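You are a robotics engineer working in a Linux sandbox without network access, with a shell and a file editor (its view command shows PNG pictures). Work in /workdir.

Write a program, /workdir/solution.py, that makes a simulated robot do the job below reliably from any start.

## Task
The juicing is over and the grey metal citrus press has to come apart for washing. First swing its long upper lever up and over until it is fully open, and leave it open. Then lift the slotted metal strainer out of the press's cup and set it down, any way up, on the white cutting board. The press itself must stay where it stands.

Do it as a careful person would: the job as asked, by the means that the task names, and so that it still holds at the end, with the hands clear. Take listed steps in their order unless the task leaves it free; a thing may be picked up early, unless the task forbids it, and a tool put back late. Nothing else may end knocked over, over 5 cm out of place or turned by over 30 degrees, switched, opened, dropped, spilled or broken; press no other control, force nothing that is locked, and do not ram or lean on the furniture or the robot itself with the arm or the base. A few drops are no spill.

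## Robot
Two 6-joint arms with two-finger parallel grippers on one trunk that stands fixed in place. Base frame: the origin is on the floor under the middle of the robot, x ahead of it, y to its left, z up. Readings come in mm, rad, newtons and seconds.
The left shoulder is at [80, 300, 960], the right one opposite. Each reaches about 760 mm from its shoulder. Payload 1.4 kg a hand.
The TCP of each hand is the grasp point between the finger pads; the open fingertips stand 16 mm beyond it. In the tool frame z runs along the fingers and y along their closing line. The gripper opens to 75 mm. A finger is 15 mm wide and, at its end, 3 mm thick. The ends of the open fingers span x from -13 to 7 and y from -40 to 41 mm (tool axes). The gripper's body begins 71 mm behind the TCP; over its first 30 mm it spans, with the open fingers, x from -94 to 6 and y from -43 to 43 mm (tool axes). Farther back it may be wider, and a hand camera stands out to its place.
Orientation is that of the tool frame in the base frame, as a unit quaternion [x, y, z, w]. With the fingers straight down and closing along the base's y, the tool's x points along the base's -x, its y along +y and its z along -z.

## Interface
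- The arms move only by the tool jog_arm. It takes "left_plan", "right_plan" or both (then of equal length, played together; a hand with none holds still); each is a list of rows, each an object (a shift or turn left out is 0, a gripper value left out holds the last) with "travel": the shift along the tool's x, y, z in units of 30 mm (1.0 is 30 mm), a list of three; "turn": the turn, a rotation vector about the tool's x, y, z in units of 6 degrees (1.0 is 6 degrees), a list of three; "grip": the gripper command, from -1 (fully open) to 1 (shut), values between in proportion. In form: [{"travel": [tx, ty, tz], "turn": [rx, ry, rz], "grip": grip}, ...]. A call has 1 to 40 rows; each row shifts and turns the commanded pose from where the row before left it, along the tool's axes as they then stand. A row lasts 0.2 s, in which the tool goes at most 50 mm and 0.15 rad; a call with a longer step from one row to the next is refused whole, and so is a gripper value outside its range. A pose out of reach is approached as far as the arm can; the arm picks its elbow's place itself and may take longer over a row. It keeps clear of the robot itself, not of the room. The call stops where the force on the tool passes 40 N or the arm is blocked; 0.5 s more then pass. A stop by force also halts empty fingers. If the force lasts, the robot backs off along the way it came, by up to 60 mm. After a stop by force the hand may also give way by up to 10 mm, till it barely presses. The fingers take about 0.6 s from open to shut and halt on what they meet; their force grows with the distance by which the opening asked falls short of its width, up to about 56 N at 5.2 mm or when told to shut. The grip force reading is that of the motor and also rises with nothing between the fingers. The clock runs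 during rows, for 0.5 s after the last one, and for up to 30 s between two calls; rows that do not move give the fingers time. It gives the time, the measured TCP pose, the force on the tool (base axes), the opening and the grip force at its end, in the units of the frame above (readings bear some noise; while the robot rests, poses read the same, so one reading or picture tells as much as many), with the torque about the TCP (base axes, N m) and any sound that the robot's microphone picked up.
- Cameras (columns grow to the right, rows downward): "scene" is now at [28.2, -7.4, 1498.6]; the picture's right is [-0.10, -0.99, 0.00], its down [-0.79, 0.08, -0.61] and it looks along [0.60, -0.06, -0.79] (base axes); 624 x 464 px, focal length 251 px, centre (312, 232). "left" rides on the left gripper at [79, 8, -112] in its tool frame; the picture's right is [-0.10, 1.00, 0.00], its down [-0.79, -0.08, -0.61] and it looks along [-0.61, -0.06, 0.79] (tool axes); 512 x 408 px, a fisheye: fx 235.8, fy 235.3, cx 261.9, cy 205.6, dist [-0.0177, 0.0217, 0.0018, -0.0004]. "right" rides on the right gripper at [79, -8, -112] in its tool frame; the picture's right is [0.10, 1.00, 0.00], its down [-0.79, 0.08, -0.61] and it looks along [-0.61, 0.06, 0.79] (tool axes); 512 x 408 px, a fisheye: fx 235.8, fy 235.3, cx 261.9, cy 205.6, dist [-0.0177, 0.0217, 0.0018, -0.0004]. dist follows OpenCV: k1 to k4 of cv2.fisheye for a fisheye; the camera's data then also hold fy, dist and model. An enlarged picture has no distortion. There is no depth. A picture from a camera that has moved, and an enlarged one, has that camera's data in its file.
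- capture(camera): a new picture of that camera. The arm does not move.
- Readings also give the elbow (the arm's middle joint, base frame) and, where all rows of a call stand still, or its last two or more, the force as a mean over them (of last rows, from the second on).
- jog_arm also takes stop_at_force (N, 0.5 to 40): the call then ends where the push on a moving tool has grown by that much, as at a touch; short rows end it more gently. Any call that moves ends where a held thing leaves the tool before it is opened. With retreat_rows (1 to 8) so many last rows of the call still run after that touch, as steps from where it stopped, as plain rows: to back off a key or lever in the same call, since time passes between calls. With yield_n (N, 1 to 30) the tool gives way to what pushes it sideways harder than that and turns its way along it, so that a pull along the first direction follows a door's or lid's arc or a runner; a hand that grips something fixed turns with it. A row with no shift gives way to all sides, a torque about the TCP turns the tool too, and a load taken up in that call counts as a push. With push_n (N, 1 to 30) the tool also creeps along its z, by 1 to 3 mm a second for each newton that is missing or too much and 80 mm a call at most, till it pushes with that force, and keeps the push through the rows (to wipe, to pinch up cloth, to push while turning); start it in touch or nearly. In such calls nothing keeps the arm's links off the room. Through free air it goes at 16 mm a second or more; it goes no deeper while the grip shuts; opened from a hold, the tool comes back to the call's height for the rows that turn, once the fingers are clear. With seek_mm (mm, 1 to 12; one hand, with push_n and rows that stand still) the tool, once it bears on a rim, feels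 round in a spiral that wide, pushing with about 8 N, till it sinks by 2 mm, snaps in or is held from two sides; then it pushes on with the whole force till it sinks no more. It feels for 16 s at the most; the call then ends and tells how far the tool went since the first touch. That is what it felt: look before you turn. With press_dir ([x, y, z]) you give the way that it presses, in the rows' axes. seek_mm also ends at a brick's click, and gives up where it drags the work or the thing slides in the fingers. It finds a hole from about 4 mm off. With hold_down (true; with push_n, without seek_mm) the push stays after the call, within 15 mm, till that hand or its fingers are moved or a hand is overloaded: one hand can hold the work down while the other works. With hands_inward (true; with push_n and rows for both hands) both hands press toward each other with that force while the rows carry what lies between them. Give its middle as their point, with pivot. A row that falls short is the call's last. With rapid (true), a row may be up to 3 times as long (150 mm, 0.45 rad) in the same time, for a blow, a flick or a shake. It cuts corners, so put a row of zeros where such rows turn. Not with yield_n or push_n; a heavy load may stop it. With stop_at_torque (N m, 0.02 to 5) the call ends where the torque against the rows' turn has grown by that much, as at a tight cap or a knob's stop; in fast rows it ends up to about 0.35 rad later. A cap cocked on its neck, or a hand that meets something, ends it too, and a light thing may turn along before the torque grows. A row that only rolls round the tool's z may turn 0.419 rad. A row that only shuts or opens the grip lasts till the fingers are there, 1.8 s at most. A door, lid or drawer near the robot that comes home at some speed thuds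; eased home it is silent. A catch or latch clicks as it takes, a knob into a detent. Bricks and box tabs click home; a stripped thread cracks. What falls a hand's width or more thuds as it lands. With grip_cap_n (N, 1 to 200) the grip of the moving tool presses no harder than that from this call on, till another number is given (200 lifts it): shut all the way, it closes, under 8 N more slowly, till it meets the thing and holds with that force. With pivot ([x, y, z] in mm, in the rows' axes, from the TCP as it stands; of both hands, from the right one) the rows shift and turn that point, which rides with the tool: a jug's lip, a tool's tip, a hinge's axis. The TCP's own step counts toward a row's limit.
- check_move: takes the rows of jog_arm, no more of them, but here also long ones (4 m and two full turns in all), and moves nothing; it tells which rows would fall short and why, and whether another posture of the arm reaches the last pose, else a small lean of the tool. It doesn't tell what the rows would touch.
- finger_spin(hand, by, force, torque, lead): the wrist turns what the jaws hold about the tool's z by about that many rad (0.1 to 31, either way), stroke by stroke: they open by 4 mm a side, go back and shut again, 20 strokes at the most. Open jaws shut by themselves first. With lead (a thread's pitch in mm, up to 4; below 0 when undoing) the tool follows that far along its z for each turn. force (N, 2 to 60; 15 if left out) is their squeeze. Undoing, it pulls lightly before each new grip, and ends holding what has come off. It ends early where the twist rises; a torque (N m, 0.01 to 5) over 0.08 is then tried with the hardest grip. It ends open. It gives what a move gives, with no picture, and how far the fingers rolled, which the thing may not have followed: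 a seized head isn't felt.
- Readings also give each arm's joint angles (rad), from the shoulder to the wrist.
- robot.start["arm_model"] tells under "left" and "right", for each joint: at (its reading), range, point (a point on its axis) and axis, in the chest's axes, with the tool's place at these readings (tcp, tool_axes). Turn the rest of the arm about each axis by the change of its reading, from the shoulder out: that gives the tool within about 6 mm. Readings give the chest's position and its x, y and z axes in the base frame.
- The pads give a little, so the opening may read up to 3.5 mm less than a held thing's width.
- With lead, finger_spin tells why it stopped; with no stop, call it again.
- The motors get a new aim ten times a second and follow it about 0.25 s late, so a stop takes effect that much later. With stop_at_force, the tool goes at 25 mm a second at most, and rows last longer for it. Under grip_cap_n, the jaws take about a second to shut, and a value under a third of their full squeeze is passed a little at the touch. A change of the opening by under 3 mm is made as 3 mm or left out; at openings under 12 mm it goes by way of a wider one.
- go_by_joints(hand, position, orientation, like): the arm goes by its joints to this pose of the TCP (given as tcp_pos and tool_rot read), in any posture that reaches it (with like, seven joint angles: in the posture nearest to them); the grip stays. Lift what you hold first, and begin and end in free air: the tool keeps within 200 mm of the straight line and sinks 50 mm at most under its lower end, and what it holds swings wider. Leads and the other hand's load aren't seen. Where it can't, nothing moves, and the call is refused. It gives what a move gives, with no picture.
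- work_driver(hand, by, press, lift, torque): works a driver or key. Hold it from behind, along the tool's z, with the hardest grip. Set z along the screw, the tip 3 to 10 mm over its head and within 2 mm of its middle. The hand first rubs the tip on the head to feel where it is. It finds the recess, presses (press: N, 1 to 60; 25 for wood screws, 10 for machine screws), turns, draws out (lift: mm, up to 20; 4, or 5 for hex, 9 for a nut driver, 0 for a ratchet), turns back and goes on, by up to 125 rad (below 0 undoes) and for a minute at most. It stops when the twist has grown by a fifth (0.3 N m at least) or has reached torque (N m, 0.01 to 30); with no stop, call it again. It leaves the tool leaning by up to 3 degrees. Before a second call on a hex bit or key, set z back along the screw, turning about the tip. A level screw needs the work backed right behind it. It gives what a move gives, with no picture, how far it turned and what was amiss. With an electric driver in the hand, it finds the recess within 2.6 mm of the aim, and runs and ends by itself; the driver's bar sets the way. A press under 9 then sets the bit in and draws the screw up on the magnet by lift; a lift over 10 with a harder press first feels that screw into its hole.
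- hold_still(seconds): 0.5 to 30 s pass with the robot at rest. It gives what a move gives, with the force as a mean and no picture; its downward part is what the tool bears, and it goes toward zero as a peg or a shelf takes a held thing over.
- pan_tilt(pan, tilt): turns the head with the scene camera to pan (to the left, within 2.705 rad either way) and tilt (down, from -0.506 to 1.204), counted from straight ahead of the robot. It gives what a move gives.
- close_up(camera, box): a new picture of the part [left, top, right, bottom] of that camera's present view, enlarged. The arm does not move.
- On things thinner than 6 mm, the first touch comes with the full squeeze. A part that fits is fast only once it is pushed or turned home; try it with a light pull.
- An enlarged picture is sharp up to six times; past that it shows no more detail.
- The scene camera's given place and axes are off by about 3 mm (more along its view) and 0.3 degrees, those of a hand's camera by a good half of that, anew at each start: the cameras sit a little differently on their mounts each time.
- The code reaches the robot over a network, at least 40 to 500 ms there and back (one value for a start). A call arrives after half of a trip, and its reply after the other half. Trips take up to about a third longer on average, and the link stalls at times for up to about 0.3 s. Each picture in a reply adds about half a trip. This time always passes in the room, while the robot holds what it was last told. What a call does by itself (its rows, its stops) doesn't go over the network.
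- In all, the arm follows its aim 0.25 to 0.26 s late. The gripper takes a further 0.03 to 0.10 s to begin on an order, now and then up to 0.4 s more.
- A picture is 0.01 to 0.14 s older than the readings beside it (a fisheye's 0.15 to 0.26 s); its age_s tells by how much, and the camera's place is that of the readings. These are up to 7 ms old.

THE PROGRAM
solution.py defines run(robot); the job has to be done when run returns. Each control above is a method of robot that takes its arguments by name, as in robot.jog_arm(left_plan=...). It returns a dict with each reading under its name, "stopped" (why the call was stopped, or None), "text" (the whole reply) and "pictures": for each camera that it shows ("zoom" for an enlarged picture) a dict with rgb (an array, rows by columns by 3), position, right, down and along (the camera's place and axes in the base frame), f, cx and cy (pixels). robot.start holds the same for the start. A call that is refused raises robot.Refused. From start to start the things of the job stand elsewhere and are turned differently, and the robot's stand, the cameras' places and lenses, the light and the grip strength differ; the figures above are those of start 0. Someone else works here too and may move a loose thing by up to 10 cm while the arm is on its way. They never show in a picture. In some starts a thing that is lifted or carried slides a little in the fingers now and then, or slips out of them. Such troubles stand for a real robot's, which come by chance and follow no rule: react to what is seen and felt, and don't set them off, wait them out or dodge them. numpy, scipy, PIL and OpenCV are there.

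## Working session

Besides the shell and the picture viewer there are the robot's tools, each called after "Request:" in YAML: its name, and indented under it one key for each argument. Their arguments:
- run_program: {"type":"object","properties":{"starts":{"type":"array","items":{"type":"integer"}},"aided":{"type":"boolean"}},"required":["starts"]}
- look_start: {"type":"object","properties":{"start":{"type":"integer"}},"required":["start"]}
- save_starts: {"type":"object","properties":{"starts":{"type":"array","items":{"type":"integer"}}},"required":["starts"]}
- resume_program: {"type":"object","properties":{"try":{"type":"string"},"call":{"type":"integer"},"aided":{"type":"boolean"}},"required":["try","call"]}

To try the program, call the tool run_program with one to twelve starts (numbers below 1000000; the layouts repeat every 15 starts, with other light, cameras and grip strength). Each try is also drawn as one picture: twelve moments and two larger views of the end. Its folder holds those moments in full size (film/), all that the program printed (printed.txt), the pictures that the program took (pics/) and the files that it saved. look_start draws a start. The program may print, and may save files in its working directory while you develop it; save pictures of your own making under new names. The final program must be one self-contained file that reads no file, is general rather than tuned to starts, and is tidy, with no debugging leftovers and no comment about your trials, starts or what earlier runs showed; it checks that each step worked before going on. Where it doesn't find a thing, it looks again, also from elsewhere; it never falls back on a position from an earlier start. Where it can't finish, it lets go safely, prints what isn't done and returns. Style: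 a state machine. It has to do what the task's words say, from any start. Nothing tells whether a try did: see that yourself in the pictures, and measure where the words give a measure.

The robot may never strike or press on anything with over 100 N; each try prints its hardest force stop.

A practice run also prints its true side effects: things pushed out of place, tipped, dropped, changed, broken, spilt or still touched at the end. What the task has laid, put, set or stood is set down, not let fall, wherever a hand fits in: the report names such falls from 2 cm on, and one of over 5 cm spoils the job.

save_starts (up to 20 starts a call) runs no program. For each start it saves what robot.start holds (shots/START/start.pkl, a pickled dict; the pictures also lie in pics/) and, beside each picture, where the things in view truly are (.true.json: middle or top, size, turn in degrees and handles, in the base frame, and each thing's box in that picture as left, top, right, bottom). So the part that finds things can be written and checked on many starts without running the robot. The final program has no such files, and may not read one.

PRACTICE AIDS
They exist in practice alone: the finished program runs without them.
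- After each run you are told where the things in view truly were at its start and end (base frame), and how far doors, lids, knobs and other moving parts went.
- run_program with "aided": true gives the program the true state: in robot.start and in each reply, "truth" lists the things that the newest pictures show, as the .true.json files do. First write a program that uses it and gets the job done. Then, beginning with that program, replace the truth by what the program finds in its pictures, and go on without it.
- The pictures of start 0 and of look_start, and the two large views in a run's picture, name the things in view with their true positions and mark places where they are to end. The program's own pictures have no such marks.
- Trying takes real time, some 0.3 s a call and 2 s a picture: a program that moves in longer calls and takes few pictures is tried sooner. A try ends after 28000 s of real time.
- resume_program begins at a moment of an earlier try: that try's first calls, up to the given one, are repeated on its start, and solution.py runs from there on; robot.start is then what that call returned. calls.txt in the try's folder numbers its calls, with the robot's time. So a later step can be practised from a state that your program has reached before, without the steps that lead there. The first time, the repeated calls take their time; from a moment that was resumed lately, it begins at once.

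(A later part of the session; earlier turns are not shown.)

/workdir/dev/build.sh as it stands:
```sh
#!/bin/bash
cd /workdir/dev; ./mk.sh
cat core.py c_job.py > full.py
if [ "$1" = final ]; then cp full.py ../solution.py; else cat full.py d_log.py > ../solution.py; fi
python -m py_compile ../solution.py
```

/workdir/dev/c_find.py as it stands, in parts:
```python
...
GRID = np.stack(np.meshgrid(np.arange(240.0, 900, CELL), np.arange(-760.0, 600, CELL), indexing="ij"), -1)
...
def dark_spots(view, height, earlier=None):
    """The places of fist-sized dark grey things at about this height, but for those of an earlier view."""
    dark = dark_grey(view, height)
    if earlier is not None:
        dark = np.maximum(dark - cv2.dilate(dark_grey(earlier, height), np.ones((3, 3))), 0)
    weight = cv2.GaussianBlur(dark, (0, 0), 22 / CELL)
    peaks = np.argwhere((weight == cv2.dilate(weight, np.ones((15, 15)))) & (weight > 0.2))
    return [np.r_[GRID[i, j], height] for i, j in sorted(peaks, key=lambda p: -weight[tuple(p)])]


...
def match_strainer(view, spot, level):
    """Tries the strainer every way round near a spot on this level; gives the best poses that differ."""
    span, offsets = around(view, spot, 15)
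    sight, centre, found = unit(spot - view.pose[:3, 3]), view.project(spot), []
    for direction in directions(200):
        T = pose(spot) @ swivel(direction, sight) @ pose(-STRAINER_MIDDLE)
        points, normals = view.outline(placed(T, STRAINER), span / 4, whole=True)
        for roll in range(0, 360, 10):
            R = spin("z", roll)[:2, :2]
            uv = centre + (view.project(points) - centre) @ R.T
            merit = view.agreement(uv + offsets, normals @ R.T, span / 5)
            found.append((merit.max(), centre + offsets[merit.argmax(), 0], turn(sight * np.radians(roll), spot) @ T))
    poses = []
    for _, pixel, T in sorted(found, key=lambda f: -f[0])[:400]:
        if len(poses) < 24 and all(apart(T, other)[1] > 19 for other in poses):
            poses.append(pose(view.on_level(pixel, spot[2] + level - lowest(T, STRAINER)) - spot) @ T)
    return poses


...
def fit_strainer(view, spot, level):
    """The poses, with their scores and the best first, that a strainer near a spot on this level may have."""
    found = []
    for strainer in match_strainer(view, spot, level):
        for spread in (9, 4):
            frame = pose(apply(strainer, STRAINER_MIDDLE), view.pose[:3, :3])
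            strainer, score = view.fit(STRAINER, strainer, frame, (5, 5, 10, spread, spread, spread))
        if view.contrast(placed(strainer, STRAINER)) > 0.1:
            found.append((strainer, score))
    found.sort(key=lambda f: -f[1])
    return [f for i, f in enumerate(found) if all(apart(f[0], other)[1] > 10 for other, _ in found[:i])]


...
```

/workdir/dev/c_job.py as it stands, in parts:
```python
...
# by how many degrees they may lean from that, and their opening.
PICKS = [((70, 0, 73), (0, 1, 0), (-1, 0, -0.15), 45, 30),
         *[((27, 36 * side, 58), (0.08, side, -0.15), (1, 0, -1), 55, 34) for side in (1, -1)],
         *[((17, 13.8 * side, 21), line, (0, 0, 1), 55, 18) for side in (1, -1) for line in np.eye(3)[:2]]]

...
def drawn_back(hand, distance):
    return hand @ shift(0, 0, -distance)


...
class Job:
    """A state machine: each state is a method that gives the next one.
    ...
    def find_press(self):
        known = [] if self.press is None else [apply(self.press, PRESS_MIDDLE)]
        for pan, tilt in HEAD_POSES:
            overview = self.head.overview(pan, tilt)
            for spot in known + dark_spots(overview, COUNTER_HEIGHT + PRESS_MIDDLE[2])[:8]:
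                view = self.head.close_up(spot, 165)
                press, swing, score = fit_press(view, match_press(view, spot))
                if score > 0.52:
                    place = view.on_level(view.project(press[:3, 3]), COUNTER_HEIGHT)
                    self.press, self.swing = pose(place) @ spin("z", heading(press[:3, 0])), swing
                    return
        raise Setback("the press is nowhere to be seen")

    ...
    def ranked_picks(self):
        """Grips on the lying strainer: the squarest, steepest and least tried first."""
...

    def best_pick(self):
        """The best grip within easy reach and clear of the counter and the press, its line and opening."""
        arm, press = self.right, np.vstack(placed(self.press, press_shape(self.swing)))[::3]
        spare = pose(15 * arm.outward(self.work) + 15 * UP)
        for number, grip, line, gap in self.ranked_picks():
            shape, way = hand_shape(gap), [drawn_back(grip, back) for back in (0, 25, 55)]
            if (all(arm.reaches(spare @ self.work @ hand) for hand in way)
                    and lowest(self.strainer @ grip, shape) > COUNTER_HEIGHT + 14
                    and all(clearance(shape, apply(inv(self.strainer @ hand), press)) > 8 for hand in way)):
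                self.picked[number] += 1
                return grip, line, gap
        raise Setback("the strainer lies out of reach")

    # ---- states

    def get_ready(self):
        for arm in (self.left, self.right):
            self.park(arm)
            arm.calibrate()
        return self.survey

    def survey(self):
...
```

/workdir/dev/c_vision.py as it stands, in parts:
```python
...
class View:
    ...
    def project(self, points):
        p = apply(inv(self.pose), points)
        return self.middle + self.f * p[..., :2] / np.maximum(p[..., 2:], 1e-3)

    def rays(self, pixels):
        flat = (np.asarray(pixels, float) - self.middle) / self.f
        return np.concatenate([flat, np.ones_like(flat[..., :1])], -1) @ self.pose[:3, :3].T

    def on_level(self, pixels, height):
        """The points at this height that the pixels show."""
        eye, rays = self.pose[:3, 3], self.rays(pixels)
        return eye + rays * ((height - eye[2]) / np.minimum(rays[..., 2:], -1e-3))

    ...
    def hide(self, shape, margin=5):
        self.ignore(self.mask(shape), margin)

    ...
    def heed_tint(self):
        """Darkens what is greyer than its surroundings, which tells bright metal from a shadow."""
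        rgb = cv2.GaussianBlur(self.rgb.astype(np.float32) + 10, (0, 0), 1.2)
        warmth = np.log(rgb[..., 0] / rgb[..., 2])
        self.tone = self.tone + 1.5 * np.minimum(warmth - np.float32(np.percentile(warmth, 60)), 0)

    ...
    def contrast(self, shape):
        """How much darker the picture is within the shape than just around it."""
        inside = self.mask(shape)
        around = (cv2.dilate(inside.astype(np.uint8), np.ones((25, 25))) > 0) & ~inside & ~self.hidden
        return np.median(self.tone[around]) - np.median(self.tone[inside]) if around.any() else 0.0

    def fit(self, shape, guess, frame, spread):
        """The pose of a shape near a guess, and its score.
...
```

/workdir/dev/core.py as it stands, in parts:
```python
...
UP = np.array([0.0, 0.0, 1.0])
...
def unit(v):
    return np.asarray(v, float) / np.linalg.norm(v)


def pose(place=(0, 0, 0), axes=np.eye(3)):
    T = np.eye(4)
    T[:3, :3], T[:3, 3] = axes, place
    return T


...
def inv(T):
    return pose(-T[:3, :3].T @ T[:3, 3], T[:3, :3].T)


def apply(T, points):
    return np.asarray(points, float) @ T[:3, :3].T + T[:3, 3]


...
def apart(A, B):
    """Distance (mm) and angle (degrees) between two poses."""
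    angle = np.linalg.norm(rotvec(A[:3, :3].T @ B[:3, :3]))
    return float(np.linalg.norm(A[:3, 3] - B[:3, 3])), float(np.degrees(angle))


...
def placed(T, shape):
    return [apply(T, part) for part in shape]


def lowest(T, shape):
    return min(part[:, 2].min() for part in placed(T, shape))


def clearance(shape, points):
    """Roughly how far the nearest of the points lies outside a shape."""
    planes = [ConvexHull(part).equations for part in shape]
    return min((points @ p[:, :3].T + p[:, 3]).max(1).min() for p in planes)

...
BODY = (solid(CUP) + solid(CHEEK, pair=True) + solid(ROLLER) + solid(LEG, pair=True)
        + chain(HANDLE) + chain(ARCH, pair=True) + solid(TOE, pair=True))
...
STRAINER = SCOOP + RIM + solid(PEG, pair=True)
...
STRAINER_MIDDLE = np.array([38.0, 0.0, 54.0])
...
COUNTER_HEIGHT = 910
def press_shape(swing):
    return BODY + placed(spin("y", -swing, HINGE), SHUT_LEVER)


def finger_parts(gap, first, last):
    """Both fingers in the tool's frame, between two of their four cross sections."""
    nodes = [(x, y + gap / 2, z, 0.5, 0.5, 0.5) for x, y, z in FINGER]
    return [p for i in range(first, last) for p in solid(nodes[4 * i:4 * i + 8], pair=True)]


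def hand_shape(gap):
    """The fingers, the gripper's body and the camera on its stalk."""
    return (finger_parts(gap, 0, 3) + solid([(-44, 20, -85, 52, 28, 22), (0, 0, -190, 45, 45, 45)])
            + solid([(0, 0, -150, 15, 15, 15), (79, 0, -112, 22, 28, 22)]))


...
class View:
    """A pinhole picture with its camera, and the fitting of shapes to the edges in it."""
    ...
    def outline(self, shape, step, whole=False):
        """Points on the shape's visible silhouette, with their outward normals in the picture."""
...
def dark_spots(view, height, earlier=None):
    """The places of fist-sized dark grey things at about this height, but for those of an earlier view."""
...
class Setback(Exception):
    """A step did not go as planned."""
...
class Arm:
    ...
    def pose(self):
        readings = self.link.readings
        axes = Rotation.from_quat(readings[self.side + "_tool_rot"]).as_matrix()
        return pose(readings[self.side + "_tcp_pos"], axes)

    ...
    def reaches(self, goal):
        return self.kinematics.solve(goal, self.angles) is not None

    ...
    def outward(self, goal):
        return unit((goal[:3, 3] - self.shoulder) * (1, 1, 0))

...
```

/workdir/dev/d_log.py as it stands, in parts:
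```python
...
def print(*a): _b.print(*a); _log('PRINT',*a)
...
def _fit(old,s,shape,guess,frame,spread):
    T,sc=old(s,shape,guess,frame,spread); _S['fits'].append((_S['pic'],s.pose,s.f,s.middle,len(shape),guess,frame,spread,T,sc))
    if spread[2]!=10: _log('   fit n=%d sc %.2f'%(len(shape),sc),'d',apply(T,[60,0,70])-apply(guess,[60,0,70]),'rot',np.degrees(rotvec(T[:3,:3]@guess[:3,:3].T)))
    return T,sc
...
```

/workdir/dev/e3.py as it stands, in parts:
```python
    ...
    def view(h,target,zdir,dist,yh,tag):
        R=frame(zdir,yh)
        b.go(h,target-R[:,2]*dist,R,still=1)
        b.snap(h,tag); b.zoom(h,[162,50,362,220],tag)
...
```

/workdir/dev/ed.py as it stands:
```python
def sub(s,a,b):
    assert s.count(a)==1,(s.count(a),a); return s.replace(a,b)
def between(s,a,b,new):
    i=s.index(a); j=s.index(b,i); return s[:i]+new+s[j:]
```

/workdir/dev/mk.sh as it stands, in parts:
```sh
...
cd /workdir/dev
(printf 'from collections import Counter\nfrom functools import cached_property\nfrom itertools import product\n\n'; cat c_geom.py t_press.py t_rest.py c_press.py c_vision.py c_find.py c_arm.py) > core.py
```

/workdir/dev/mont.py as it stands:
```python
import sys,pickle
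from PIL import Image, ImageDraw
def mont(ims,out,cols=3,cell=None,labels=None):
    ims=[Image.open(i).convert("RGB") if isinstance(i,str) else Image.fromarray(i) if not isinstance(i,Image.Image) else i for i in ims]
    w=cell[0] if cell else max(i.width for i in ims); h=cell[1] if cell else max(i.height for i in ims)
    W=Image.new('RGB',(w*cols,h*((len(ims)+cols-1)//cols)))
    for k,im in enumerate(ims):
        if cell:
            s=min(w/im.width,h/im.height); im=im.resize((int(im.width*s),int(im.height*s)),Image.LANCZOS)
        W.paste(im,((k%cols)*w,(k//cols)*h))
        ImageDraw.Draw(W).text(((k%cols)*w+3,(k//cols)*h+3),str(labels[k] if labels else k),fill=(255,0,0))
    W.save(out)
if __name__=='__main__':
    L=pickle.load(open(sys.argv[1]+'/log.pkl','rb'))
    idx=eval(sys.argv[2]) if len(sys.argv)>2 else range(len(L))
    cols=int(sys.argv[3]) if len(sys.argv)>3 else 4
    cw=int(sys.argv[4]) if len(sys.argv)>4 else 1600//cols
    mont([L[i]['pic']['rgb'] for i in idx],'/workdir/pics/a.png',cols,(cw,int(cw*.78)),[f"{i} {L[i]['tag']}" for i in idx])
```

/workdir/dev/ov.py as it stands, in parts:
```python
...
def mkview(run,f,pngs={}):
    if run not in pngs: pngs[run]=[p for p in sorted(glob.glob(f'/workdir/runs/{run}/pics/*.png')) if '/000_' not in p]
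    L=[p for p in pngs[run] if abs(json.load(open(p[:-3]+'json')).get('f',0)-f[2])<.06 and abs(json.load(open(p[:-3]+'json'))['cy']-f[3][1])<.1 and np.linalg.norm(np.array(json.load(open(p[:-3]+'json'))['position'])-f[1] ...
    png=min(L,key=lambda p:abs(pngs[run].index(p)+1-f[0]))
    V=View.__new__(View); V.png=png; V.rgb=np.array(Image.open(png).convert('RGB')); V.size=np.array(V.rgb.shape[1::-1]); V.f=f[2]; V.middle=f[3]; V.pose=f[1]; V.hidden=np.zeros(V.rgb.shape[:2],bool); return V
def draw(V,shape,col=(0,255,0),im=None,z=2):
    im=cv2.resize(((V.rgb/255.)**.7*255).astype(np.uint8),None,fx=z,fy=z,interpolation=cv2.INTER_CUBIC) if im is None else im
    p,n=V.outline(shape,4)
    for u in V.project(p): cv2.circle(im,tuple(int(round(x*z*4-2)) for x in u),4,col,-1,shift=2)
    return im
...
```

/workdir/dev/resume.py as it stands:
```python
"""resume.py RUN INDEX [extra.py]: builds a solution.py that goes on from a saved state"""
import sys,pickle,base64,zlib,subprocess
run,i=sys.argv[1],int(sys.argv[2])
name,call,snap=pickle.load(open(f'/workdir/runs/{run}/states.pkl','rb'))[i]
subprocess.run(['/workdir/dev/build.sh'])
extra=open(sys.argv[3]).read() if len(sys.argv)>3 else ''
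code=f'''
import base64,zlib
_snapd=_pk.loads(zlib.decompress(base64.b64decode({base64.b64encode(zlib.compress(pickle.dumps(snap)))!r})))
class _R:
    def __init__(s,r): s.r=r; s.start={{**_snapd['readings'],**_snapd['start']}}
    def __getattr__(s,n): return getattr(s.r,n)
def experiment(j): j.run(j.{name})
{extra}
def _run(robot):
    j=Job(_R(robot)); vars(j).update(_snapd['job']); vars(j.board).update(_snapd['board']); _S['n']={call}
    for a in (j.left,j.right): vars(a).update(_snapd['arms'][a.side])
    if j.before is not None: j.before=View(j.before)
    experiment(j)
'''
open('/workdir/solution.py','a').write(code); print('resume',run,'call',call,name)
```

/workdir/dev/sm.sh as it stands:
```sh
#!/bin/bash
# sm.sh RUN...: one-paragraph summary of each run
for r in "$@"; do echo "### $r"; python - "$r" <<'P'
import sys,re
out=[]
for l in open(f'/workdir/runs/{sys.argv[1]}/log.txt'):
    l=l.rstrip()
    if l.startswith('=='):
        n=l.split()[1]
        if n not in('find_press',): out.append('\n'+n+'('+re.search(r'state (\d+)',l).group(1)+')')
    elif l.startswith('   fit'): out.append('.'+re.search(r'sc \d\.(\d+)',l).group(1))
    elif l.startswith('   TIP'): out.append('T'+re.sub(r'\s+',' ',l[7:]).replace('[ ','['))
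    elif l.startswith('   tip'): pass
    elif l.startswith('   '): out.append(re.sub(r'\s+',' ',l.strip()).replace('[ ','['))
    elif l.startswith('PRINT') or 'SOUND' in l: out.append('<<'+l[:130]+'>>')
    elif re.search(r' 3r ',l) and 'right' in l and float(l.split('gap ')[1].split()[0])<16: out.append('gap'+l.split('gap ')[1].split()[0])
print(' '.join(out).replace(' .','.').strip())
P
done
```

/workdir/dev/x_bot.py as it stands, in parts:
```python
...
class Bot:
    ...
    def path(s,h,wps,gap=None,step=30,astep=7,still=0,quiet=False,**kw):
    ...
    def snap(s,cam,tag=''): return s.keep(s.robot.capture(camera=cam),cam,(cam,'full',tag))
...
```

```bash
cd /workdir/dev && head -40 ../runs/021_start52/log.txt | cut -c1-220; echo; for r in 45 48 55 56; do ./sm.sh 021_start$r | sed -n '1p;/^lift_out/,$p' | cut -c1-420; done
```

```text
#1 2.0s left 7r [ 299.3  381.1 1074.8] az 15 dip 62 err [-0.7  1.1 -0.2] F [2.2 1.1 2.3] gap 75.0 0.0 
#2 pic1 close_up left strainer [528, 73, 962] y63 t0
   fit n=4 sc 0.73 d [-2.2 -0.2  1.1] rot [-0.  0.  0.]
#3 3.8s right 5r [ 300.3 -246.5 1001.2] az -127 dip 89 err [-0.3  0.  -3.8] F [ 0.1 -0.5 -2. ] gap 75.0 0.1 
#4 6.3s right 10r [ 248.8 -488.6 1057.3] az -45 dip 71 err [-1.2  1.4 -2.7] F [ 1.1 -0.5 -0.7] gap 75.0 0.1 
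#5 pic2 close_up right strainer [528, 73, 962] y63 t0
   fit n=4 sc 0.70 d [ 1.1 -1.2 -0.9] rot [-0.  0.  0.]
== survey (state 0, after call 5)
== find_press (state 1, after call 5)
#7 pic3 capture scene strainer [528, 73, 962] y63 t0
#8 pic4 close_up scene strainer [528, 73, 962] y63 t0
   fit n=31 sc 0.18 d [ 0.7  1.1 -1. ] rot [-0.   0.  -2.1]
   fit n=31 sc 0.18 d [ 0.2 -0.4 -0.6] rot [-0.   0.  -0.3]
   fit n=31 sc 0.21 d [ 0.7  1.1 -0.7] rot [-0.  0. -2.]
   fit n=31 sc 0.21 d [ 0.1 -0.4 -0.5] rot [-0.   0.  -0.1]
#9 pic5 close_up scene strainer [528, 73, 962] y63 t0
   fit n=31 sc 0.46 d [-2.2  5.3  0.3] rot [0.  0.  0.2]
   fit n=31 sc 0.40 d [-3.7  5.8  1. ] rot [0.  0.  0.1]
   fit n=31 sc 0.46 d [-2.2  5.3  0.3] rot [0.  0.  0.2]
   fit n=31 sc 0.40 d [-3.7  5.8  1. ] rot [0.  0.  0.1]
#10 pic6 close_up scene strainer [528, 73, 962] y63 t0
   fit n=31 sc 0.60 d [1.8 0.8 0.1] rot [-0.  0. -2.]
   fit n=31 sc 0.60 d [-0.1  0.  -0.1] rot [-0.   0.  -0.1]
   fit n=31 sc 0.35 d [ 0.3 -0.9  0.2] rot [ 0.2  0.1 -2.3]
   fit n=31 sc 0.41 d [0.8 0.3 0.6] rot [ 0.1  0.1 -0.3]
   press [476.6 589.6 910. ] 123.9 swing 0
== fork_lever (state 2, after call 10)
#11 13.0s left 3r [ 299.4  380.7 1074.4] az 15 dip 62 err [-0.6  0.7 -0.6] F [1.9 1.  1.9] gap 33.8 0.1 
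PRINT fork_lever: the left arm cannot get there
== back_off (state 3, after call 11)
#12 14.2s right 3r [ 248.9 -488.6 1057.3] az -45 dip 71 err [-1.1  1.4 -2.7] F [ 1.2 -0.4 -0.2] gap 75.0 0.0 
#13 15.6s left 3r [ 299.7  380.8 1074.4] az 15 dip 62 err [-0.3  0.8 -0.6] F [2.9 2.1 2.7] gap 55.0 0.0 
== survey (state 4, after call 13)
== find_press (state 5, after call 13)
#15 pic7 capture scene strainer [528, 73, 962] y63 t0
#16 pic8 close_up scene strainer [528, 73, 962] y63 t0
   fit n=31 sc 0.60 d [3.4 0.9 0.2] rot [-0.  -0.  -2.6]
   fit n=31 sc 0.61 d [0.1 0.1 0. ] rot [-0.  -0.  -0.2]
   fit n=31 sc 0.35 d [-26.4  -4.4  -3.4] rot [  0.1  -0.  -10.1]
   fit n=31 sc 0.39 d [-1.   0.2 -0.1] rot [-0.  -0.  -0.1]

### 021_start45
lift_out(9) DROP lift_out [539.9 54.4 1090.2] gap0.0 <<PRINT lift_out: forced drop>> 
back_off(10) 
survey(11).39.39.68.68 press [596.7 160.9 910. ] -117.4 swing 143 
find_strainer(13) strainer [527. 29.3 964.6] up [-3.7 -8.7 -3.1] 93 guesses 0.63 0.59 0.54 0.51 0.49 0.48 board [544. -288. 921.] 0 
study_strainer(14).38.52.44.34.39.46 strainer [563.2 36.1 925.9] up [-6.7 1. 7.4] -26 
pick_up(15) pick [27. 36. 58.] line [-0.1 -1. 0.1] askew 14 dip 40.45.50.48.50.43 T[16.1 30.7 122.9] <<PRINT pick_up: the right arm cannot get there>> 
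back_off(16) 
survey(17).40.40.69.69 press [596.7 160.9 910. ] -117.4 swing 143 
find_strainer(19) strainer [535.6 30. 956.6] up [-6.9 0. 7.2] -22 guesses 0.66 0.63 0.56 0.55 0.54 0.52 board [544. -288. 921.] 0 
study_strainer(20).64.37.48.46.38.44 strainer [535.6 30. 956.6] up [-6.9 0. 7.2] -22 
pick_up(21) pick [27. -36. 58.] line [0.1 -1. -0.1] askew 0 dip 50.62 T[-9.6 -43. 140.8].64 T[18.8 -45.6 101.3].65 T[23. -38.2 74.5].63 T[22.8 -34.2 58.2].61 T[27.5 -37.6 57.6] gap2.6 gap2.1.29.66.65.65.44.37.33 in hand: tip [26.6 -35.8 56.8] flat dip -176.0 side -2.3 
carry(22).64.65.65.64.64.41.27 in hand: tip [27.7 -36.7 57.1] flat dip -175.8 side -2.6 board [544. -288. 921.] 0 spot [574. -323. 921.] 
set_down(23).65.65.65.62.62.45.27 in hand: tip [28.6 -36.7 58.4] flat dip -175.7 side -2.1 
survey(24).43.43.72.73 press [596.8 161.1 910. ] -117.4 swing 143 
find_strainer(26) strainer [562.1 -321.1 940.1] up [-6.9 -0. 7.2] -84 guesses 0.70 0.59 0.52 0.51 0.50 0.49 <<PRINT The lever is open and the strainer lies on the board.>> board [544. -288. 921.] 0
### 021_start48
lift_out(9) <<PRINT lift_out: the right arm: stopped in row 14 (right hand): the held thing left the tool; the commanded pose is now the measure>> 
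back_off(10) 
survey(11).37.39.70.72 press [602.6 116.5 910. ] -115.9 swing 143 
find_strainer(13) board [560. -320. 921.] 90 
watch_hook(14).66.65.65.73 seat [-0.8 0. 1.5] [0. 0. -0.] 
reach_hook(15).58 T[145.5 2.4 144.5].53 T[113.7 0.1 89.6].56.85 T[90.5 0.9 82.4].60.92 T[78.6 -0.3 72.8].58.88 T[69.2 0.9 73.6].50.92 T[71.8 -1.3 74.1].61.69 T[71.9 1.1 71.1] 
pinch_hook(16) gap9.1 gap8.6 
lift_out(17).64.69.71.71.70.37.32 in hand: tip [73. 0.9 71.9] flat dip 112.4 side 1.8 
carry(18) DROP carry [547.3 -38.3 1087.9] gap0.0 <<PRINT carry: forced drop>> 
back_off(19) 
survey(20).36.37.69.72 press [604.9 119.9 910. ] -115.5 swing 143 
find_strainer(22) strainer [600.4 -108.7 950.4] up [-3.7 -2.1 -9. ] 52 guesses 0.69 0.58 0.53 0.51 0.49 0.46 board [560. -320. 921.] 90 
study_strainer(23).76.25.34.36.51.33 strainer [600.4 -108.7 950.4] up [-3.7 -2.1 -9. ] 52 
pick_up(24) pick [17. 13.8 21. ] line [1. 0. 0.] askew 0 dip 45.70 T[0.3 -37.7 -52.9].76 T[12.2 -18.2 -1.2].75 T[16.1 0.5 9.6].72 T[20. 16.6 19.3].72 T[18.5 17.4 18.5].67 T[19.7 17.6 18.7].70 T[18.3 19.3 17.9].75 T[20.4 19.2 19.3].74 T[19.8 17.3 19.3] gap3.4 gap3.4.72.73.73.73.72.40.42 in hand: tip [16.8 19. 17.5] flat dip 150.7 side 57.2 
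carry(25).72.74.74.74.72.49.43 in hand: tip [16.3 18.8 17. ] flat dip 146.2 side 57.2 board [560. -320. 921.] 90 spot [515. -225. 921.] 
set_down(26).65.67.68.69.67.44.41 in hand: tip [16.3 18.5 17. ] flat dip 140.9 side 57.2 
survey(27).33.33.69.72 press [605. 120. 910.] -115.4 swing 143 
find_strainer(29) strainer [494.5 -216.4 965. ] up [-2.4 0.3 -9.7] -14 guesses 0.73 0.60 0.57 0.46 0.44 0.42 <<PRINT The lever is open and the strainer lies on the board.>> board [560. -320. 921.] 90
### 021_start55
lift_out(9) DROP lift_out [500.8 27.7 1061.2] gap0.0 <<PRINT lift_out: forced drop>> 
back_off(10) 
survey(11).39.39.72.73 press [553.7 112. 910. ] -117.9 swing 143 
find_strainer(13) board [560. -392. 921.] 82 
watch_hook(14).67.67.68.58 seat [-0.1 0. 0.6] [0. -0. 0.] 
reach_hook(15).54 T[146.1 7.3 147. ].54 T[115.3 -1.6 84.8].57.93 T[89.5 0.5 80.5].56.90 T[76.9 0.4 76.8].60.89 T[72.1 -0.1 69.9].57.92 T[71.5 -1. 72.7] 
pinch_hook(16) gap11.1 gap9.0 
lift_out(17) <<PRINT lift_out: the right arm: stopped in row 20 (right hand): the held thing left the tool; the commanded pose is now the measure>> 
back_off(18) 
survey(19).39.40.70.70 press [554.7 113.6 910. ] -117.6 swing 143 
find_strainer(21) strainer [481.1 -5.1 966.1] up [8.9 -0.2 -4.5] -26 guesses 0.68 0.61 0.61 0.56 0.55 0.55 board [560. -392. 921.] 82 
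study_strainer(22).63.39.36.44.45.41 strainer [481.1 -5.1 966.1] up [8.9 -0.2 -4.5] -26 
pick_up(23) pick [17. -13.8 21. ] line [-0. -1. -0.] askew 2 dip 65.65 T[94. -16.1 -45.4].69 T[50.2 -14.7 -15.9].80 T[20.5 -14.5 13.7].82 T[19.7 -11.1 23. ].85 T[13.9 -13.9 22.8].79 T[21.5 -12.5 20.2].84 T[16.4 -14.6 22.5] gap3.3 gap3.3.53.72.78.76.75.60.32 in hand: tip [14.1 -14.3 23.7] flat dip 38.3 side -0.8 
carry(24).52.89.91.93.91.52.37 in hand: tip [14.3 -14.3 24.1] flat dip 33.5 side -1.8 board [560. -392. 921.] 82 spot [575.4 -318.4 921. ] 
set_down(25).77.89.91.89.85.50.34 in hand: tip [14.4 -14.1 23.7] flat dip 33.7 side -2.0 
survey(26).42.42.72.72 press [554.8 113.6 910. ] -117.6 swing 143 
find_strainer(28) strainer [595.3 -317. 956.2] up [10. 0.1 0.3] -92 guesses 0.64 0.53 0.52 0.49 0.48 0.47 <<PRINT The lever is open and the strainer lies on the board.>> board [560. -392. 921.] 82
### 021_start56
lift_out(9).70.68.72.73.72.69.36 in hand: tip [72.1 -0.7 71.9] flat dip 110.2 side -0.3 
carry(10) DROP carry [525.1 -179. 1088.4] gap0.0 <<PRINT carry: forced drop>> 
back_off(11) 
survey(12).40.40.71.71 press [554.2 116.4 910. ] -117.0 swing 143 
find_strainer(14) strainer [686.9 -84.3 946.4] up [10. 0.1 0.6] -73 guesses 0.63 0.55 0.54 0.52 0.51 0.49 board [544. -352. 921.] 106 
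study_strainer(15).66.35.32.62.28.37 strainer [686.9 -84.3 946.4] up [10. 0.1 0.6] -73 
pick_up(16) <<PRINT pick_up: the strainer lies out of reach>> 
back_off(17) 
survey(18).41.40.71.72 press [554.1 116.5 910. ] -117.0 swing 143 
find_strainer(20) strainer [686.2 -84.2 946.8] up [10. 0.2 0.7] -73 guesses 0.63 0.54 0.50 0.49 0.49 0.47 board [544. -352. 921.] 106 
study_strainer(21).66.33.37.37.47.26 strainer [686.2 -84.2 946.8] up [10. 0.2 0.7] -73 
pick_up(22) <<PRINT pick_up: the strainer lies out of reach>> 
back_off(23) 
survey(24).41.41.72.72 press [554.1 116.5 910. ] -117.0 swing 143 
find_strainer(26) strainer [686.3 -84.3 946.9] up [10. 0.1 0.6] -73 guesses 0.62 0.55 0.51 0.50 0.49 0.49 board [544. -352. 921.] 106 
study_strainer(27).67.33.54.38.40.32 strainer [686.3 -84.3 946.9] up [10. 0.1 0.6] -73 
pick_up(28) <<PRINT pick_up: the strainer lies out of reach>> 
back_off(29) 
survey(30).40.41.71.72 press [554.1 116.5 910. ] -117.0 swing 143 
find_strainer(32) strainer [686.4 -84.2 946.7] up [10. 0.1 0.6] -73 guesses 0.65 0.53 0.53 0.50 0.50 0.49 board [544. -352. 921.] 106 
study_strainer(33).68.29.60.21.32.38 strainer [686.4 -84.2 946.7] up [10. 0.1 0.6] -73 
pick_up(34) <<PRINT pick_up: the strainer lies out of reach>> 
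back_off(35) 
survey(36).41.41.71.72 press [554.2 116.5 910. ] -117.0 swing 143 
find_strainer(38) strainer [687.3 -83.9 947.3] up [10. 0. 0.] -75 guesses 0.63 0.54 0.52 0.51 0.50 0.50 board [544. -352. 921.] 106 
study_strainer(39).68.31.43.58.42.27 strainer [687.3 -83.9 947.3] up [10. 0. 0.] -75 
pick_up(40) <<PRINT pick_up: the strainer lies out of reach>> 
back_off(41) 
survey(42).42.41.71.72 press [554.1 116.4 910. ] -117.0 swing 143 
find_strainer(44) strainer [686.1 -84.2 946.9] up [10. 0.2 0.7] -73 guesses 0.63 0.52 0.51 0.51 0.51 0.50 board [544. -352. 921.] 106 
give_up(45) <<PRINT Not done: the strainer has not been seen safely set down on the board.>>
```

View /workdir/runs/021_start52/film.png

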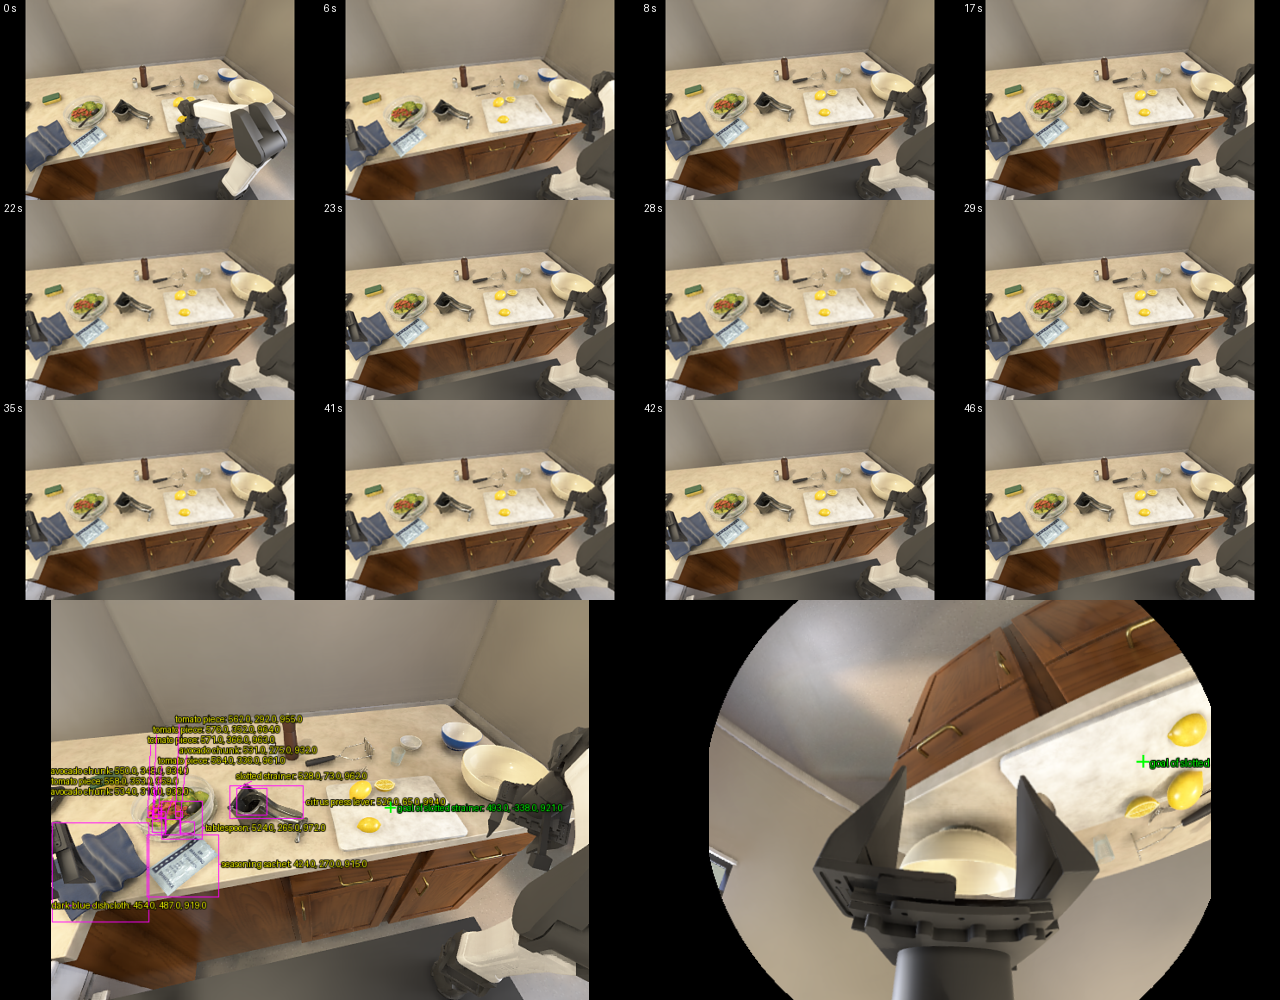

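```bash
cd /workdir/dev && cat > t10.py <<'E'
from ov import *
run='021_start52'; F=pickle.load(open(f'../runs/{run}/fits.pkl','rb')); ims=[]
for k in (4,5,6):
    f=[f for f in F if f[0]==k][1]; V=mkview(run,f); ims.append(draw(V,placed(f[8],press_shape(0)),z=1)); print(k,f[8][:3,3],len(V.outline(placed(f[8],press_shape(0)),4)[0]))
P=sorted(glob.glob(f'../runs/{run}/pics/*scene.png'))[1]; d=json.load(open(P[:-3]+'json')); d['rgb']=np.array(Image.open(P).convert('RGB')); V=View(d); ims.append(V.rgb)
print(np.array(dark_spots(V,982)).round())
mont(ims,'/tmp/m.png',4,(480,380))
E
OMP_NUM_THREADS=1 python t10.py; grep -h -A14 "== find_press (state 1," ../runs/0{17,18,20,21}*/log.txt | grep -c close_up; for d in ../runs/0{17,18,20,21}*; do sed -n '/== find_press (state 1,/,/   press/p' $d/log.txt | awk '/close_up/{printf " |"} /fit/{printf " %s",$4} END{print ""}'; done
```

```text
4 [ 266.2397343  -626.18839665  908.33328847] 238
5 [556.20564023 640.7168407  911.25982216] 39
6 [476.56555918 589.58786111 910.02063753] 28
[[ 240. -652.  982.]
 [ 504.  596.  982.]
 [ 448.  596.  982.]
 [ 548.   88.  982.]
 [ 348. -760.  982.]
 [ 400.  448.  982.]
 [ 688. -152.  982.]
 [ 740.  524.  982.]
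 [ 256.  188.  982.]
 [ 660. -624.  982.]
 [ 552.  232.  982.]
 [ 772.  -80.  982.]
 [ 896.  -84.  982.]
 [ 440.  236.  982.]
 [ 484.  276.  982.]
 [ 896. -760.  982.]
 [ 684. -476.  982.]
 [ 604. -240.  982.]
 [ 704. -328.  982.]]
57
 | 0.29 0.29 0.22 0.23 | 0.72 0.72 0.32 0.33
 | 0.17 0.17 0.15 0.15 0.19 0.18 | 0.71 0.71 0.34 0.34
 | 0.33 0.33 0.32 0.33 0.30 0.26 | 0.72 0.73 0.32 0.32
 | 0.70 0.73 0.28 0.31
 | 0.50 0.49 0.22 0.23 | 0.70 0.71 0.29 0.29
 | 0.20 0.20 0.18 0.19 0.21 0.21 | 0.72 0.73 0.33 0.34
 | 0.68 0.70 0.28 0.28
 | 0.30 0.28 0.20 0.19 0.34 0.34 | 0.68 0.70 0.27 0.30
 | 0.24 0.25 0.20 0.18 | 0.71 0.71 0.33 0.33
 | 0.69 0.70 0.35 0.35
 | 0.30 0.30 0.30 0.30 | 0.25 0.26 0.27 0.26 | 0.68 0.71 0.29 0.31
 | 0.25 0.25 0.25 0.24 0.26 0.27 | 0.64 0.70 0.26 0.28
 | 0.73 0.73 0.34 0.33
 | 0.67 0.69 0.27 0.30
 | 0.72 0.72 0.33 0.33
 | 0.23 0.24 0.24 0.25 0.26 0.26 | 0.71 0.71 0.33 0.33
 | 0.26 0.25 0.22 0.23 | 0.71 0.72 0.25 0.25
 | 0.71 0.71 0.30 0.30
 | 0.73 0.74 0.33 0.35
 | 0.72 0.73 0.33 0.33
 | 0.26 0.25 0.28 0.29 | 0.70 0.72 0.25 0.25
 | 0.71 0.71 0.29 0.29
 | 0.18 0.18 0.21 0.21 | 0.46 0.40 0.46 0.40 | 0.60 0.60 0.35 0.41
 | 0.45 0.45 0.32 0.32 | 0.19 0.19 0.17 0.17 0.22 0.22 | 0.71 0.72 0.32 0.33
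 | 0.70 0.71 0.30 0.32
 | 0.70 0.71 0.32 0.32
 | 0.70 0.71 0.32 0.33
```

View /tmp/m.png

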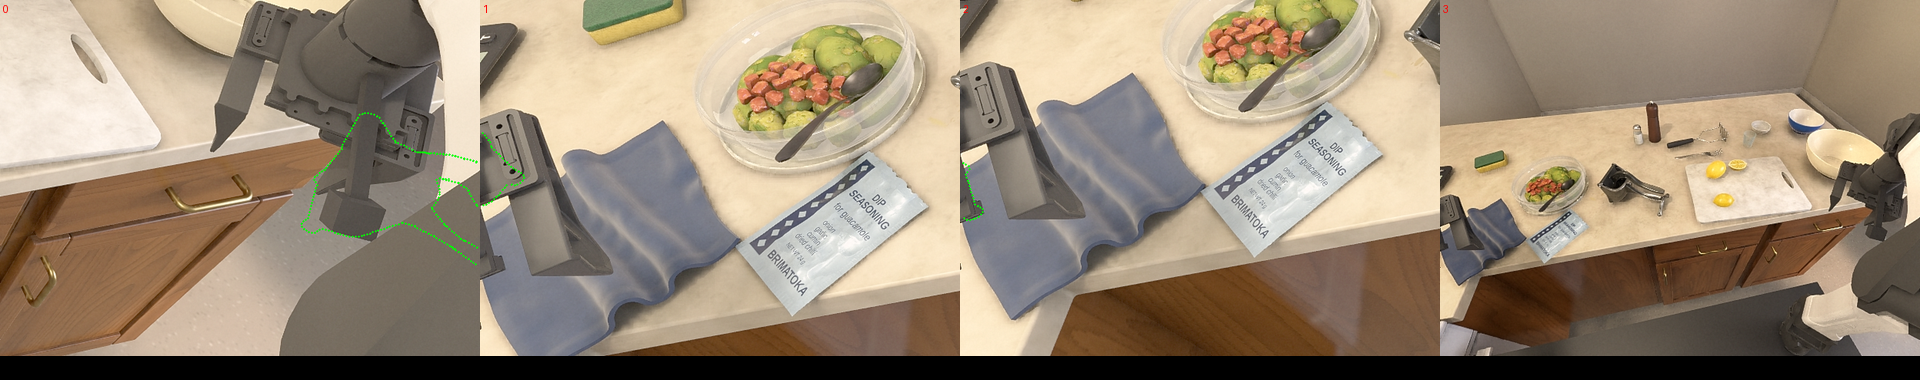

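```bash
cd /workdir/dev && cat > /tmp/e.py <<'E'
import sys; sys.path.insert(0,'/workdir/dev')
from ed import *
s=open('c_vision.py').read()
s=sub(s,'''    def rays(self, pixels):''','''    def shows(self, points, margin=0):
        """The share of these points that lie so many pixels or more within the picture."""
        uv = self.project(np.vstack(points))
        return float(np.mean(((uv > margin) & (uv < self.size - margin)).all(1)))

    def rays(self, pixels):''')
open('c_vision.py','w').write(s)
s=open('c_find.py').read()
s=sub(s,'''    return [np.r_[GRID[i, j], height] for i, j in sorted(peaks, key=lambda p: -weight[tuple(p)])]
''','''    spots = [np.r_[GRID[i, j], height] for i, j in sorted(peaks, key=lambda p: -weight[tuple(p)])]
    return [spot for spot in spots if view.shows([spot], 40)]
''')
s=sub(s,'''        for roll in range(0, 360, 10):
''','''        for roll in range(0, 360 if len(points) > 12 else 0, 10):
''')
s=sub(s,'''(5, 5, 10, spread, spread, spread))
        if view.contrast(placed(strainer, STRAINER)) > 0.1:
''','''(5, 5, 16, spread, spread, spread))
        shape = placed(strainer, STRAINER)
        in_sight = len(view.outline(shape, 4)[0]) > 0.4 * len(view.outline(shape, 4, whole=True)[0])
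        if in_sight and view.shows(shape) > 0.9 and view.contrast(shape) > 0.1:
''')
open('c_find.py','w').write(s)
s=open('c_job.py').read()
s=sub(s,'''                if score > 0.52:
''','''                if score > 0.55 and view.shows(placed(press, BODY)) > 0.8:
''')
open('c_job.py','w').write(s)
s=open('d_log.py').read()
s=sub(s,"spread[2]!=10","spread[2]!=16")
open('d_log.py','w').write(s)
E
python /tmp/e.py && ./build.sh && cat > t11.py <<'E'
from ov import *
import time
for a in sys.argv[1:]:
    run,k=a.split(':'); F=pickle.load(open(f'../runs/{run}/fits.pkl','rb')); S=pickle.load(open(f'../runs/{run}/states.pkl','rb'))
    st=[s for s in S if s[0] in('study_strainer','pick_up')]; j=[s for s in st if s[0]==st[0][0]][int(k)][2]['job']
    A=[f for f in F if f[7][:3]==(5,5,10) and np.linalg.norm(f[8][:3,3]-j['strainer'][:3,3])<.01][0]; n=A[0]; V=mkview(run,A); V.hide(placed(j['press'],press_shape(143))); V.heed_tint()
    spot=V.on_level(V.size/2,945); R=fit_strainer(V,spot,910 if spot[1]>-150 else 921)
    B=[f for f in F if f[0]>n and f[7]==(7,7,7,3.5,3.5,3.5)][0]; H=mkview(run,B); H.hide(placed(B[6],finger_parts(75 if run>'021' else 25,0,3))); H.heed_tint()
    print(a,[l.split(';')[-1].strip()[-45:] for l in open(f'../runs/{run}/log.txt') if f' pic{n} ' in l])
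    for T,sc in R[:4]:
        T2,s2=H.fit(STRAINER,T,B[6],B[7]); print('   %.2f %.2f'%(sc,s2),apply(T,[44.5,0,52]).round(),T[2,:3].round(2),'%.0f'%apart(T,T2)[1])
E
export OMP_NUM_THREADS=1; (python t11.py 021_start45:0 021_start45:1 021_start55:0 021_start56:0 > /tmp/a.txt & python t11.py 020_start45:0 020_start48:0 020_start50:0 020_start46:0 > /tmp/b.txt; wait); paste /tmp/a.txt /tmp/b.txt | expand -t 72
```

```text
021_start45:0 ['lose_up scene strainer [535, 31, 958] y67 t45']         020_start45:0 ['ose_up scene strainer [505, 61, 930] y101 t67']
   0.76 0.63 [532.  30. 960.] [-0.69 -0.01  0.72] 4                        0.58 0.63 [506.  59. 929.] [-0.71  0.57  0.41] 5
   0.61 0.42 [551.  34. 939.] [-0.37 -0.83 -0.42] 8                        0.56 0.40 [476.  81. 931.] [-0.7   0.64 -0.32] 4
   0.55 0.32 [556.  21. 940.] [-0.64 -0.12 -0.76] 7                        0.52 0.43 [467.  43. 958.] [0.1  0.   0.99] 8
   0.55 0.44 [533.  30. 954.] [-0.44 -0.37  0.82] 3                        0.51 0.41 [457.  48. 947.] [-0.82 -0.3  -0.49] 4
021_start45:1 ['lose_up scene strainer [535, 31, 958] y67 t45']         020_start48:0 ['lose_up scene strainer [577, 3, 955] y-36 t83']
   0.75 0.64 [532.  30. 960.] [-0.69 -0.01  0.73] 4                        0.67 0.55 [577.   2. 960.] [0.34 0.92 0.17] 4
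   0.63 0.39 [527.  29. 965.] [-0.37 -0.87 -0.31] 6                        0.66 0.26 [591.   2. 949.] [-0.72 -0.33  0.61] 5
   0.57 0.35 [562.   8. 949.] [-0.19  0.97 -0.17] 6                        0.62 0.43 [600.  -4. 956.] [0.83 0.54 0.17] 7
   0.55 0.35 [552.  21. 944.] [-0.64 -0.14 -0.75] 10                       0.61 0.29 [619.  -3. 941.] [-0.48 -0.68  0.56] 7
021_start55:0 ['e_up scene strainer [480, -2, 960] y-118 t117']         020_start50:0 ['se_up scene strainer [619, -252, 962] y54 t84']
   0.68 0.63 [481.  -5. 966.] [ 0.89 -0.02 -0.45] 1                        0.61 0.65 [ 614. -257.  959.] [ 0.98 -0.14  0.1 ] 3
   0.63 0.38 [487.   4. 923.] [-0.58 -0.46  0.68] 8                        0.57 0.39 [ 627. -247.  946.] [-0.33 -0.31  0.89] 3
   0.61 0.36 [456.  -2. 967.] [ 0.54  0.67 -0.51] 4                        0.54 0.42 [ 631. -264.  940.] [-0.1  -0.49  0.87] 8
   0.61 0.41 [516.  -4. 945.] [ 0.09 -0.63 -0.77] 3                        0.52 0.36 [ 657. -258.  913.] [-0.85  0.3   0.42] 5
021_start56:0 ['e_up scene strainer [687, -88, 944] y-164 t90']         020_start46:0 ['e_up scene strainer [499, -278, 963] y-60 t85']
   0.64 0.68 [687. -84. 947.] [ 1.    0.   -0.01] 4                        0.69 0.67 [ 490. -280.  976.] [0.94 0.27 0.2 ] 6
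   0.55 0.32 [683. -74. 945.] [-0.4  -0.32  0.86] 7                        0.60 0.34 [ 475. -265.  989.] [0.78 0.57 0.26] 3
   0.52 0.39 [702. -86. 935.] [ 0.28 -0.37  0.88] 4                        0.58 0.57 [ 498. -290.  966.] [ 1.   -0.02  0.05] 4
   0.52 0.54 [675. -87. 954.] [ 0.96 -0.2   0.18] 13                       0.58 0.31 [ 522. -288.  933.] [-0.5  -0.4   0.77] 5
```

```bash
cd /workdir/dev && cat > /tmp/e.py <<'E'
import sys; sys.path.insert(0,'/workdir/dev')
from ed import *
s=open('c_job.py').read()
s=sub(s,'''PICKS = [((70, 0, 73), (0, 1, 0), (-1, 0, -0.15), 45, 30),
''','''PICKS = [((70, 0, 73), (0, 1, 0), (-1, 0, -0.15), 45, 30),
         ((73, 0, 71), (0, 1, 0), (-0.5, 0, -1), 35, 30), ((72, 0, 78), (0, 1, 0), (-1, 0, 1), 30, 30),
''')
s=between(s,'''    def best_pick(self):''','''    # ---- states''','''    def best_pick(self):
        """The best grip that is within easy reach and leaves the hand room, its line and its opening."""
        arm, own = self.right, np.vstack(STRAINER)[::2]
        press = np.vstack(placed(inv(self.strainer) @ self.press, press_shape(self.swing)))[::3]
        for spare, (number, grip, line, gap) in product((20, 0), self.ranked_picks()):
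            shape, way = hand_shape(gap), [drawn_back(grip, back) for back in (0, 25, 55)]
            farther = pose(spare * unit(arm.outward(self.work) + UP)) @ self.work
            if (lowest(self.strainer @ grip, shape) > COUNTER_HEIGHT + 14
                    and all(arm.reaches(farther @ hand) for hand in way)
                    and all(clearance(shape, apply(inv(hand), press)) > 8 for hand in way)
                    and all(clearance(shape, apply(inv(hand), own)) > 1 for hand in way)):
                self.picked[number] += 1
                return grip, line, gap
        raise Setback("the strainer lies out of reach")

''')
open('c_job.py','w').write(s)
E
python /tmp/e.py && ./build.sh && cat > t12.py <<'E'
from ov import *
import time
def job(run,which=0):
    S=pickle.load(open(f'../runs/{run}/states.pkl','rb')); snap=[s for s in S if s[0]=='pick_up'][which][2]
    class R: start={**snap['readings'],**snap['start']}
    j=Job(R()); vars(j).update(snap['job']); j.picked=Counter(); vars(j.board).update(snap['board']); return j
if __name__=='__main__':
  for run in ['021_start45','021_start48','021_start50','021_start53','021_start54','021_start55','021_start56','020_start38','020_start46','020_start51','018_start44']:
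    try: j=job(run,-1)
    except Exception as e: print(run,e); continue
    if run<'021': j.work=j.strainer
    t=time.time()
    try:
        g,l,gap=j.best_pick(); H=j.strainer@g
        print(run,apply(j.strainer,STRAINER_MIDDLE).round(),j.strainer[2,:3].round(1),apply(g,[0,0,16]).round(),'along',g[:3,2].round(2),'askew %.0f'%np.degrees(np.arccos(min(1,l@g[:3,1]))),'dip %.0f'%-np.degrees(np.arcsin(H[2,2])),'%.1fs'%(time.time()-t),[l.strip() for l in open(f'../runs/{run}/log.txt') if '   pick' in l][-1:])
    except Setback as e: print(run,e,'%.1fs'%(time.time()-t),len(j.ranked_picks()))
E
OMP_NUM_THREADS=1 python t12.py
```

```text
021_start45 [537.  33. 963.] [-0.7  0.   0.7] [ 27. -36.  58.] along [ 0.08  0.16 -0.98] askew 0 dip 50 5.5s ['pick [ 27. -36.  58.] line [ 0.1 -1.  -0.1] askew 0 dip 50']
021_start48 [ 606. -113.  951.] [-0.4 -0.2 -0.9] [17. 14. 21.] along [0.   0.81 0.59] askew 0 dip 45 8.0s ['pick [17.  13.8 21. ] line [1. 0. 0.] askew 0 dip 45']
021_start50 [ 585. -119.  943.] [-0.8 -0.4  0.5] [ 27. -36.  58.] along [ 0.99  0.12 -0.04] askew 2 dip 55 2.6s ['pick [ 27. -36.  58.] line [-0.1  1.   0.1] askew 2 dip 55']
021_start53 [443.  29. 936.] [-0.7 -0.   0.7] [ 27. -36.  58.] along [ 0.31  0.12 -0.94] askew 3 dip 65 3.9s ['pick [ 27. -36.  58.] line [ 0.1 -1.  -0.1] askew 3 dip 65']
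021_start54 [555. -75. 956.] [-0.4 -0.  -0.9] [17. 14. 21.] along [0.   0.71 0.7 ] askew 0 dip 40 7.3s ['pick [17.  13.8 21. ] line [1. 0. 0.] askew 0 dip 40']
021_start55 [480.  -6. 959.] [ 0.9 -0.  -0.5] [ 17. -14.  21.] along [-0.62  0.04  0.79] askew 2 dip 65 3.9s ['pick [ 17.  -13.8  21. ] line [-0. -1. -0.] askew 2 dip 65']
021_start56 [689. -83. 941.] [1. 0. 0.] [72.  0. 78.] along [-0.42 -0.06  0.9 ] askew 4 dip 25 3.3s []
020_start38 [ 503. -115.  939.] [-0.7  0.   0.7] [27. 36. 58.] along [ 0.87 -0.18 -0.46] askew 2 dip 70 2.9s ['pick [27. 36. 58.] line [ 0.1  1.  -0.1] askew 1 dip 75']
020_start46 [ 346. -397.  962.] [-0.2  0.1 -1. ] [ 17. -14.  21.] along [0.4  0.04 0.92] askew 2 dip 75 4.6s ['pick [17.  13.8 21. ] line [0. 1. 0.] askew 2 dip 75']
020_start51 list index out of range
018_start44 [ 534. -156.  928.] [-0.7 -0.   0.7] [ 27. -36.  58.] along [ 0.92  0.12 -0.38] askew 0 dip 70 2.2s []
```

```bash
cd /workdir/dev && python resume.py 021_start56 15
```

```text
resume 021_start56 call 66 study_strainer
```

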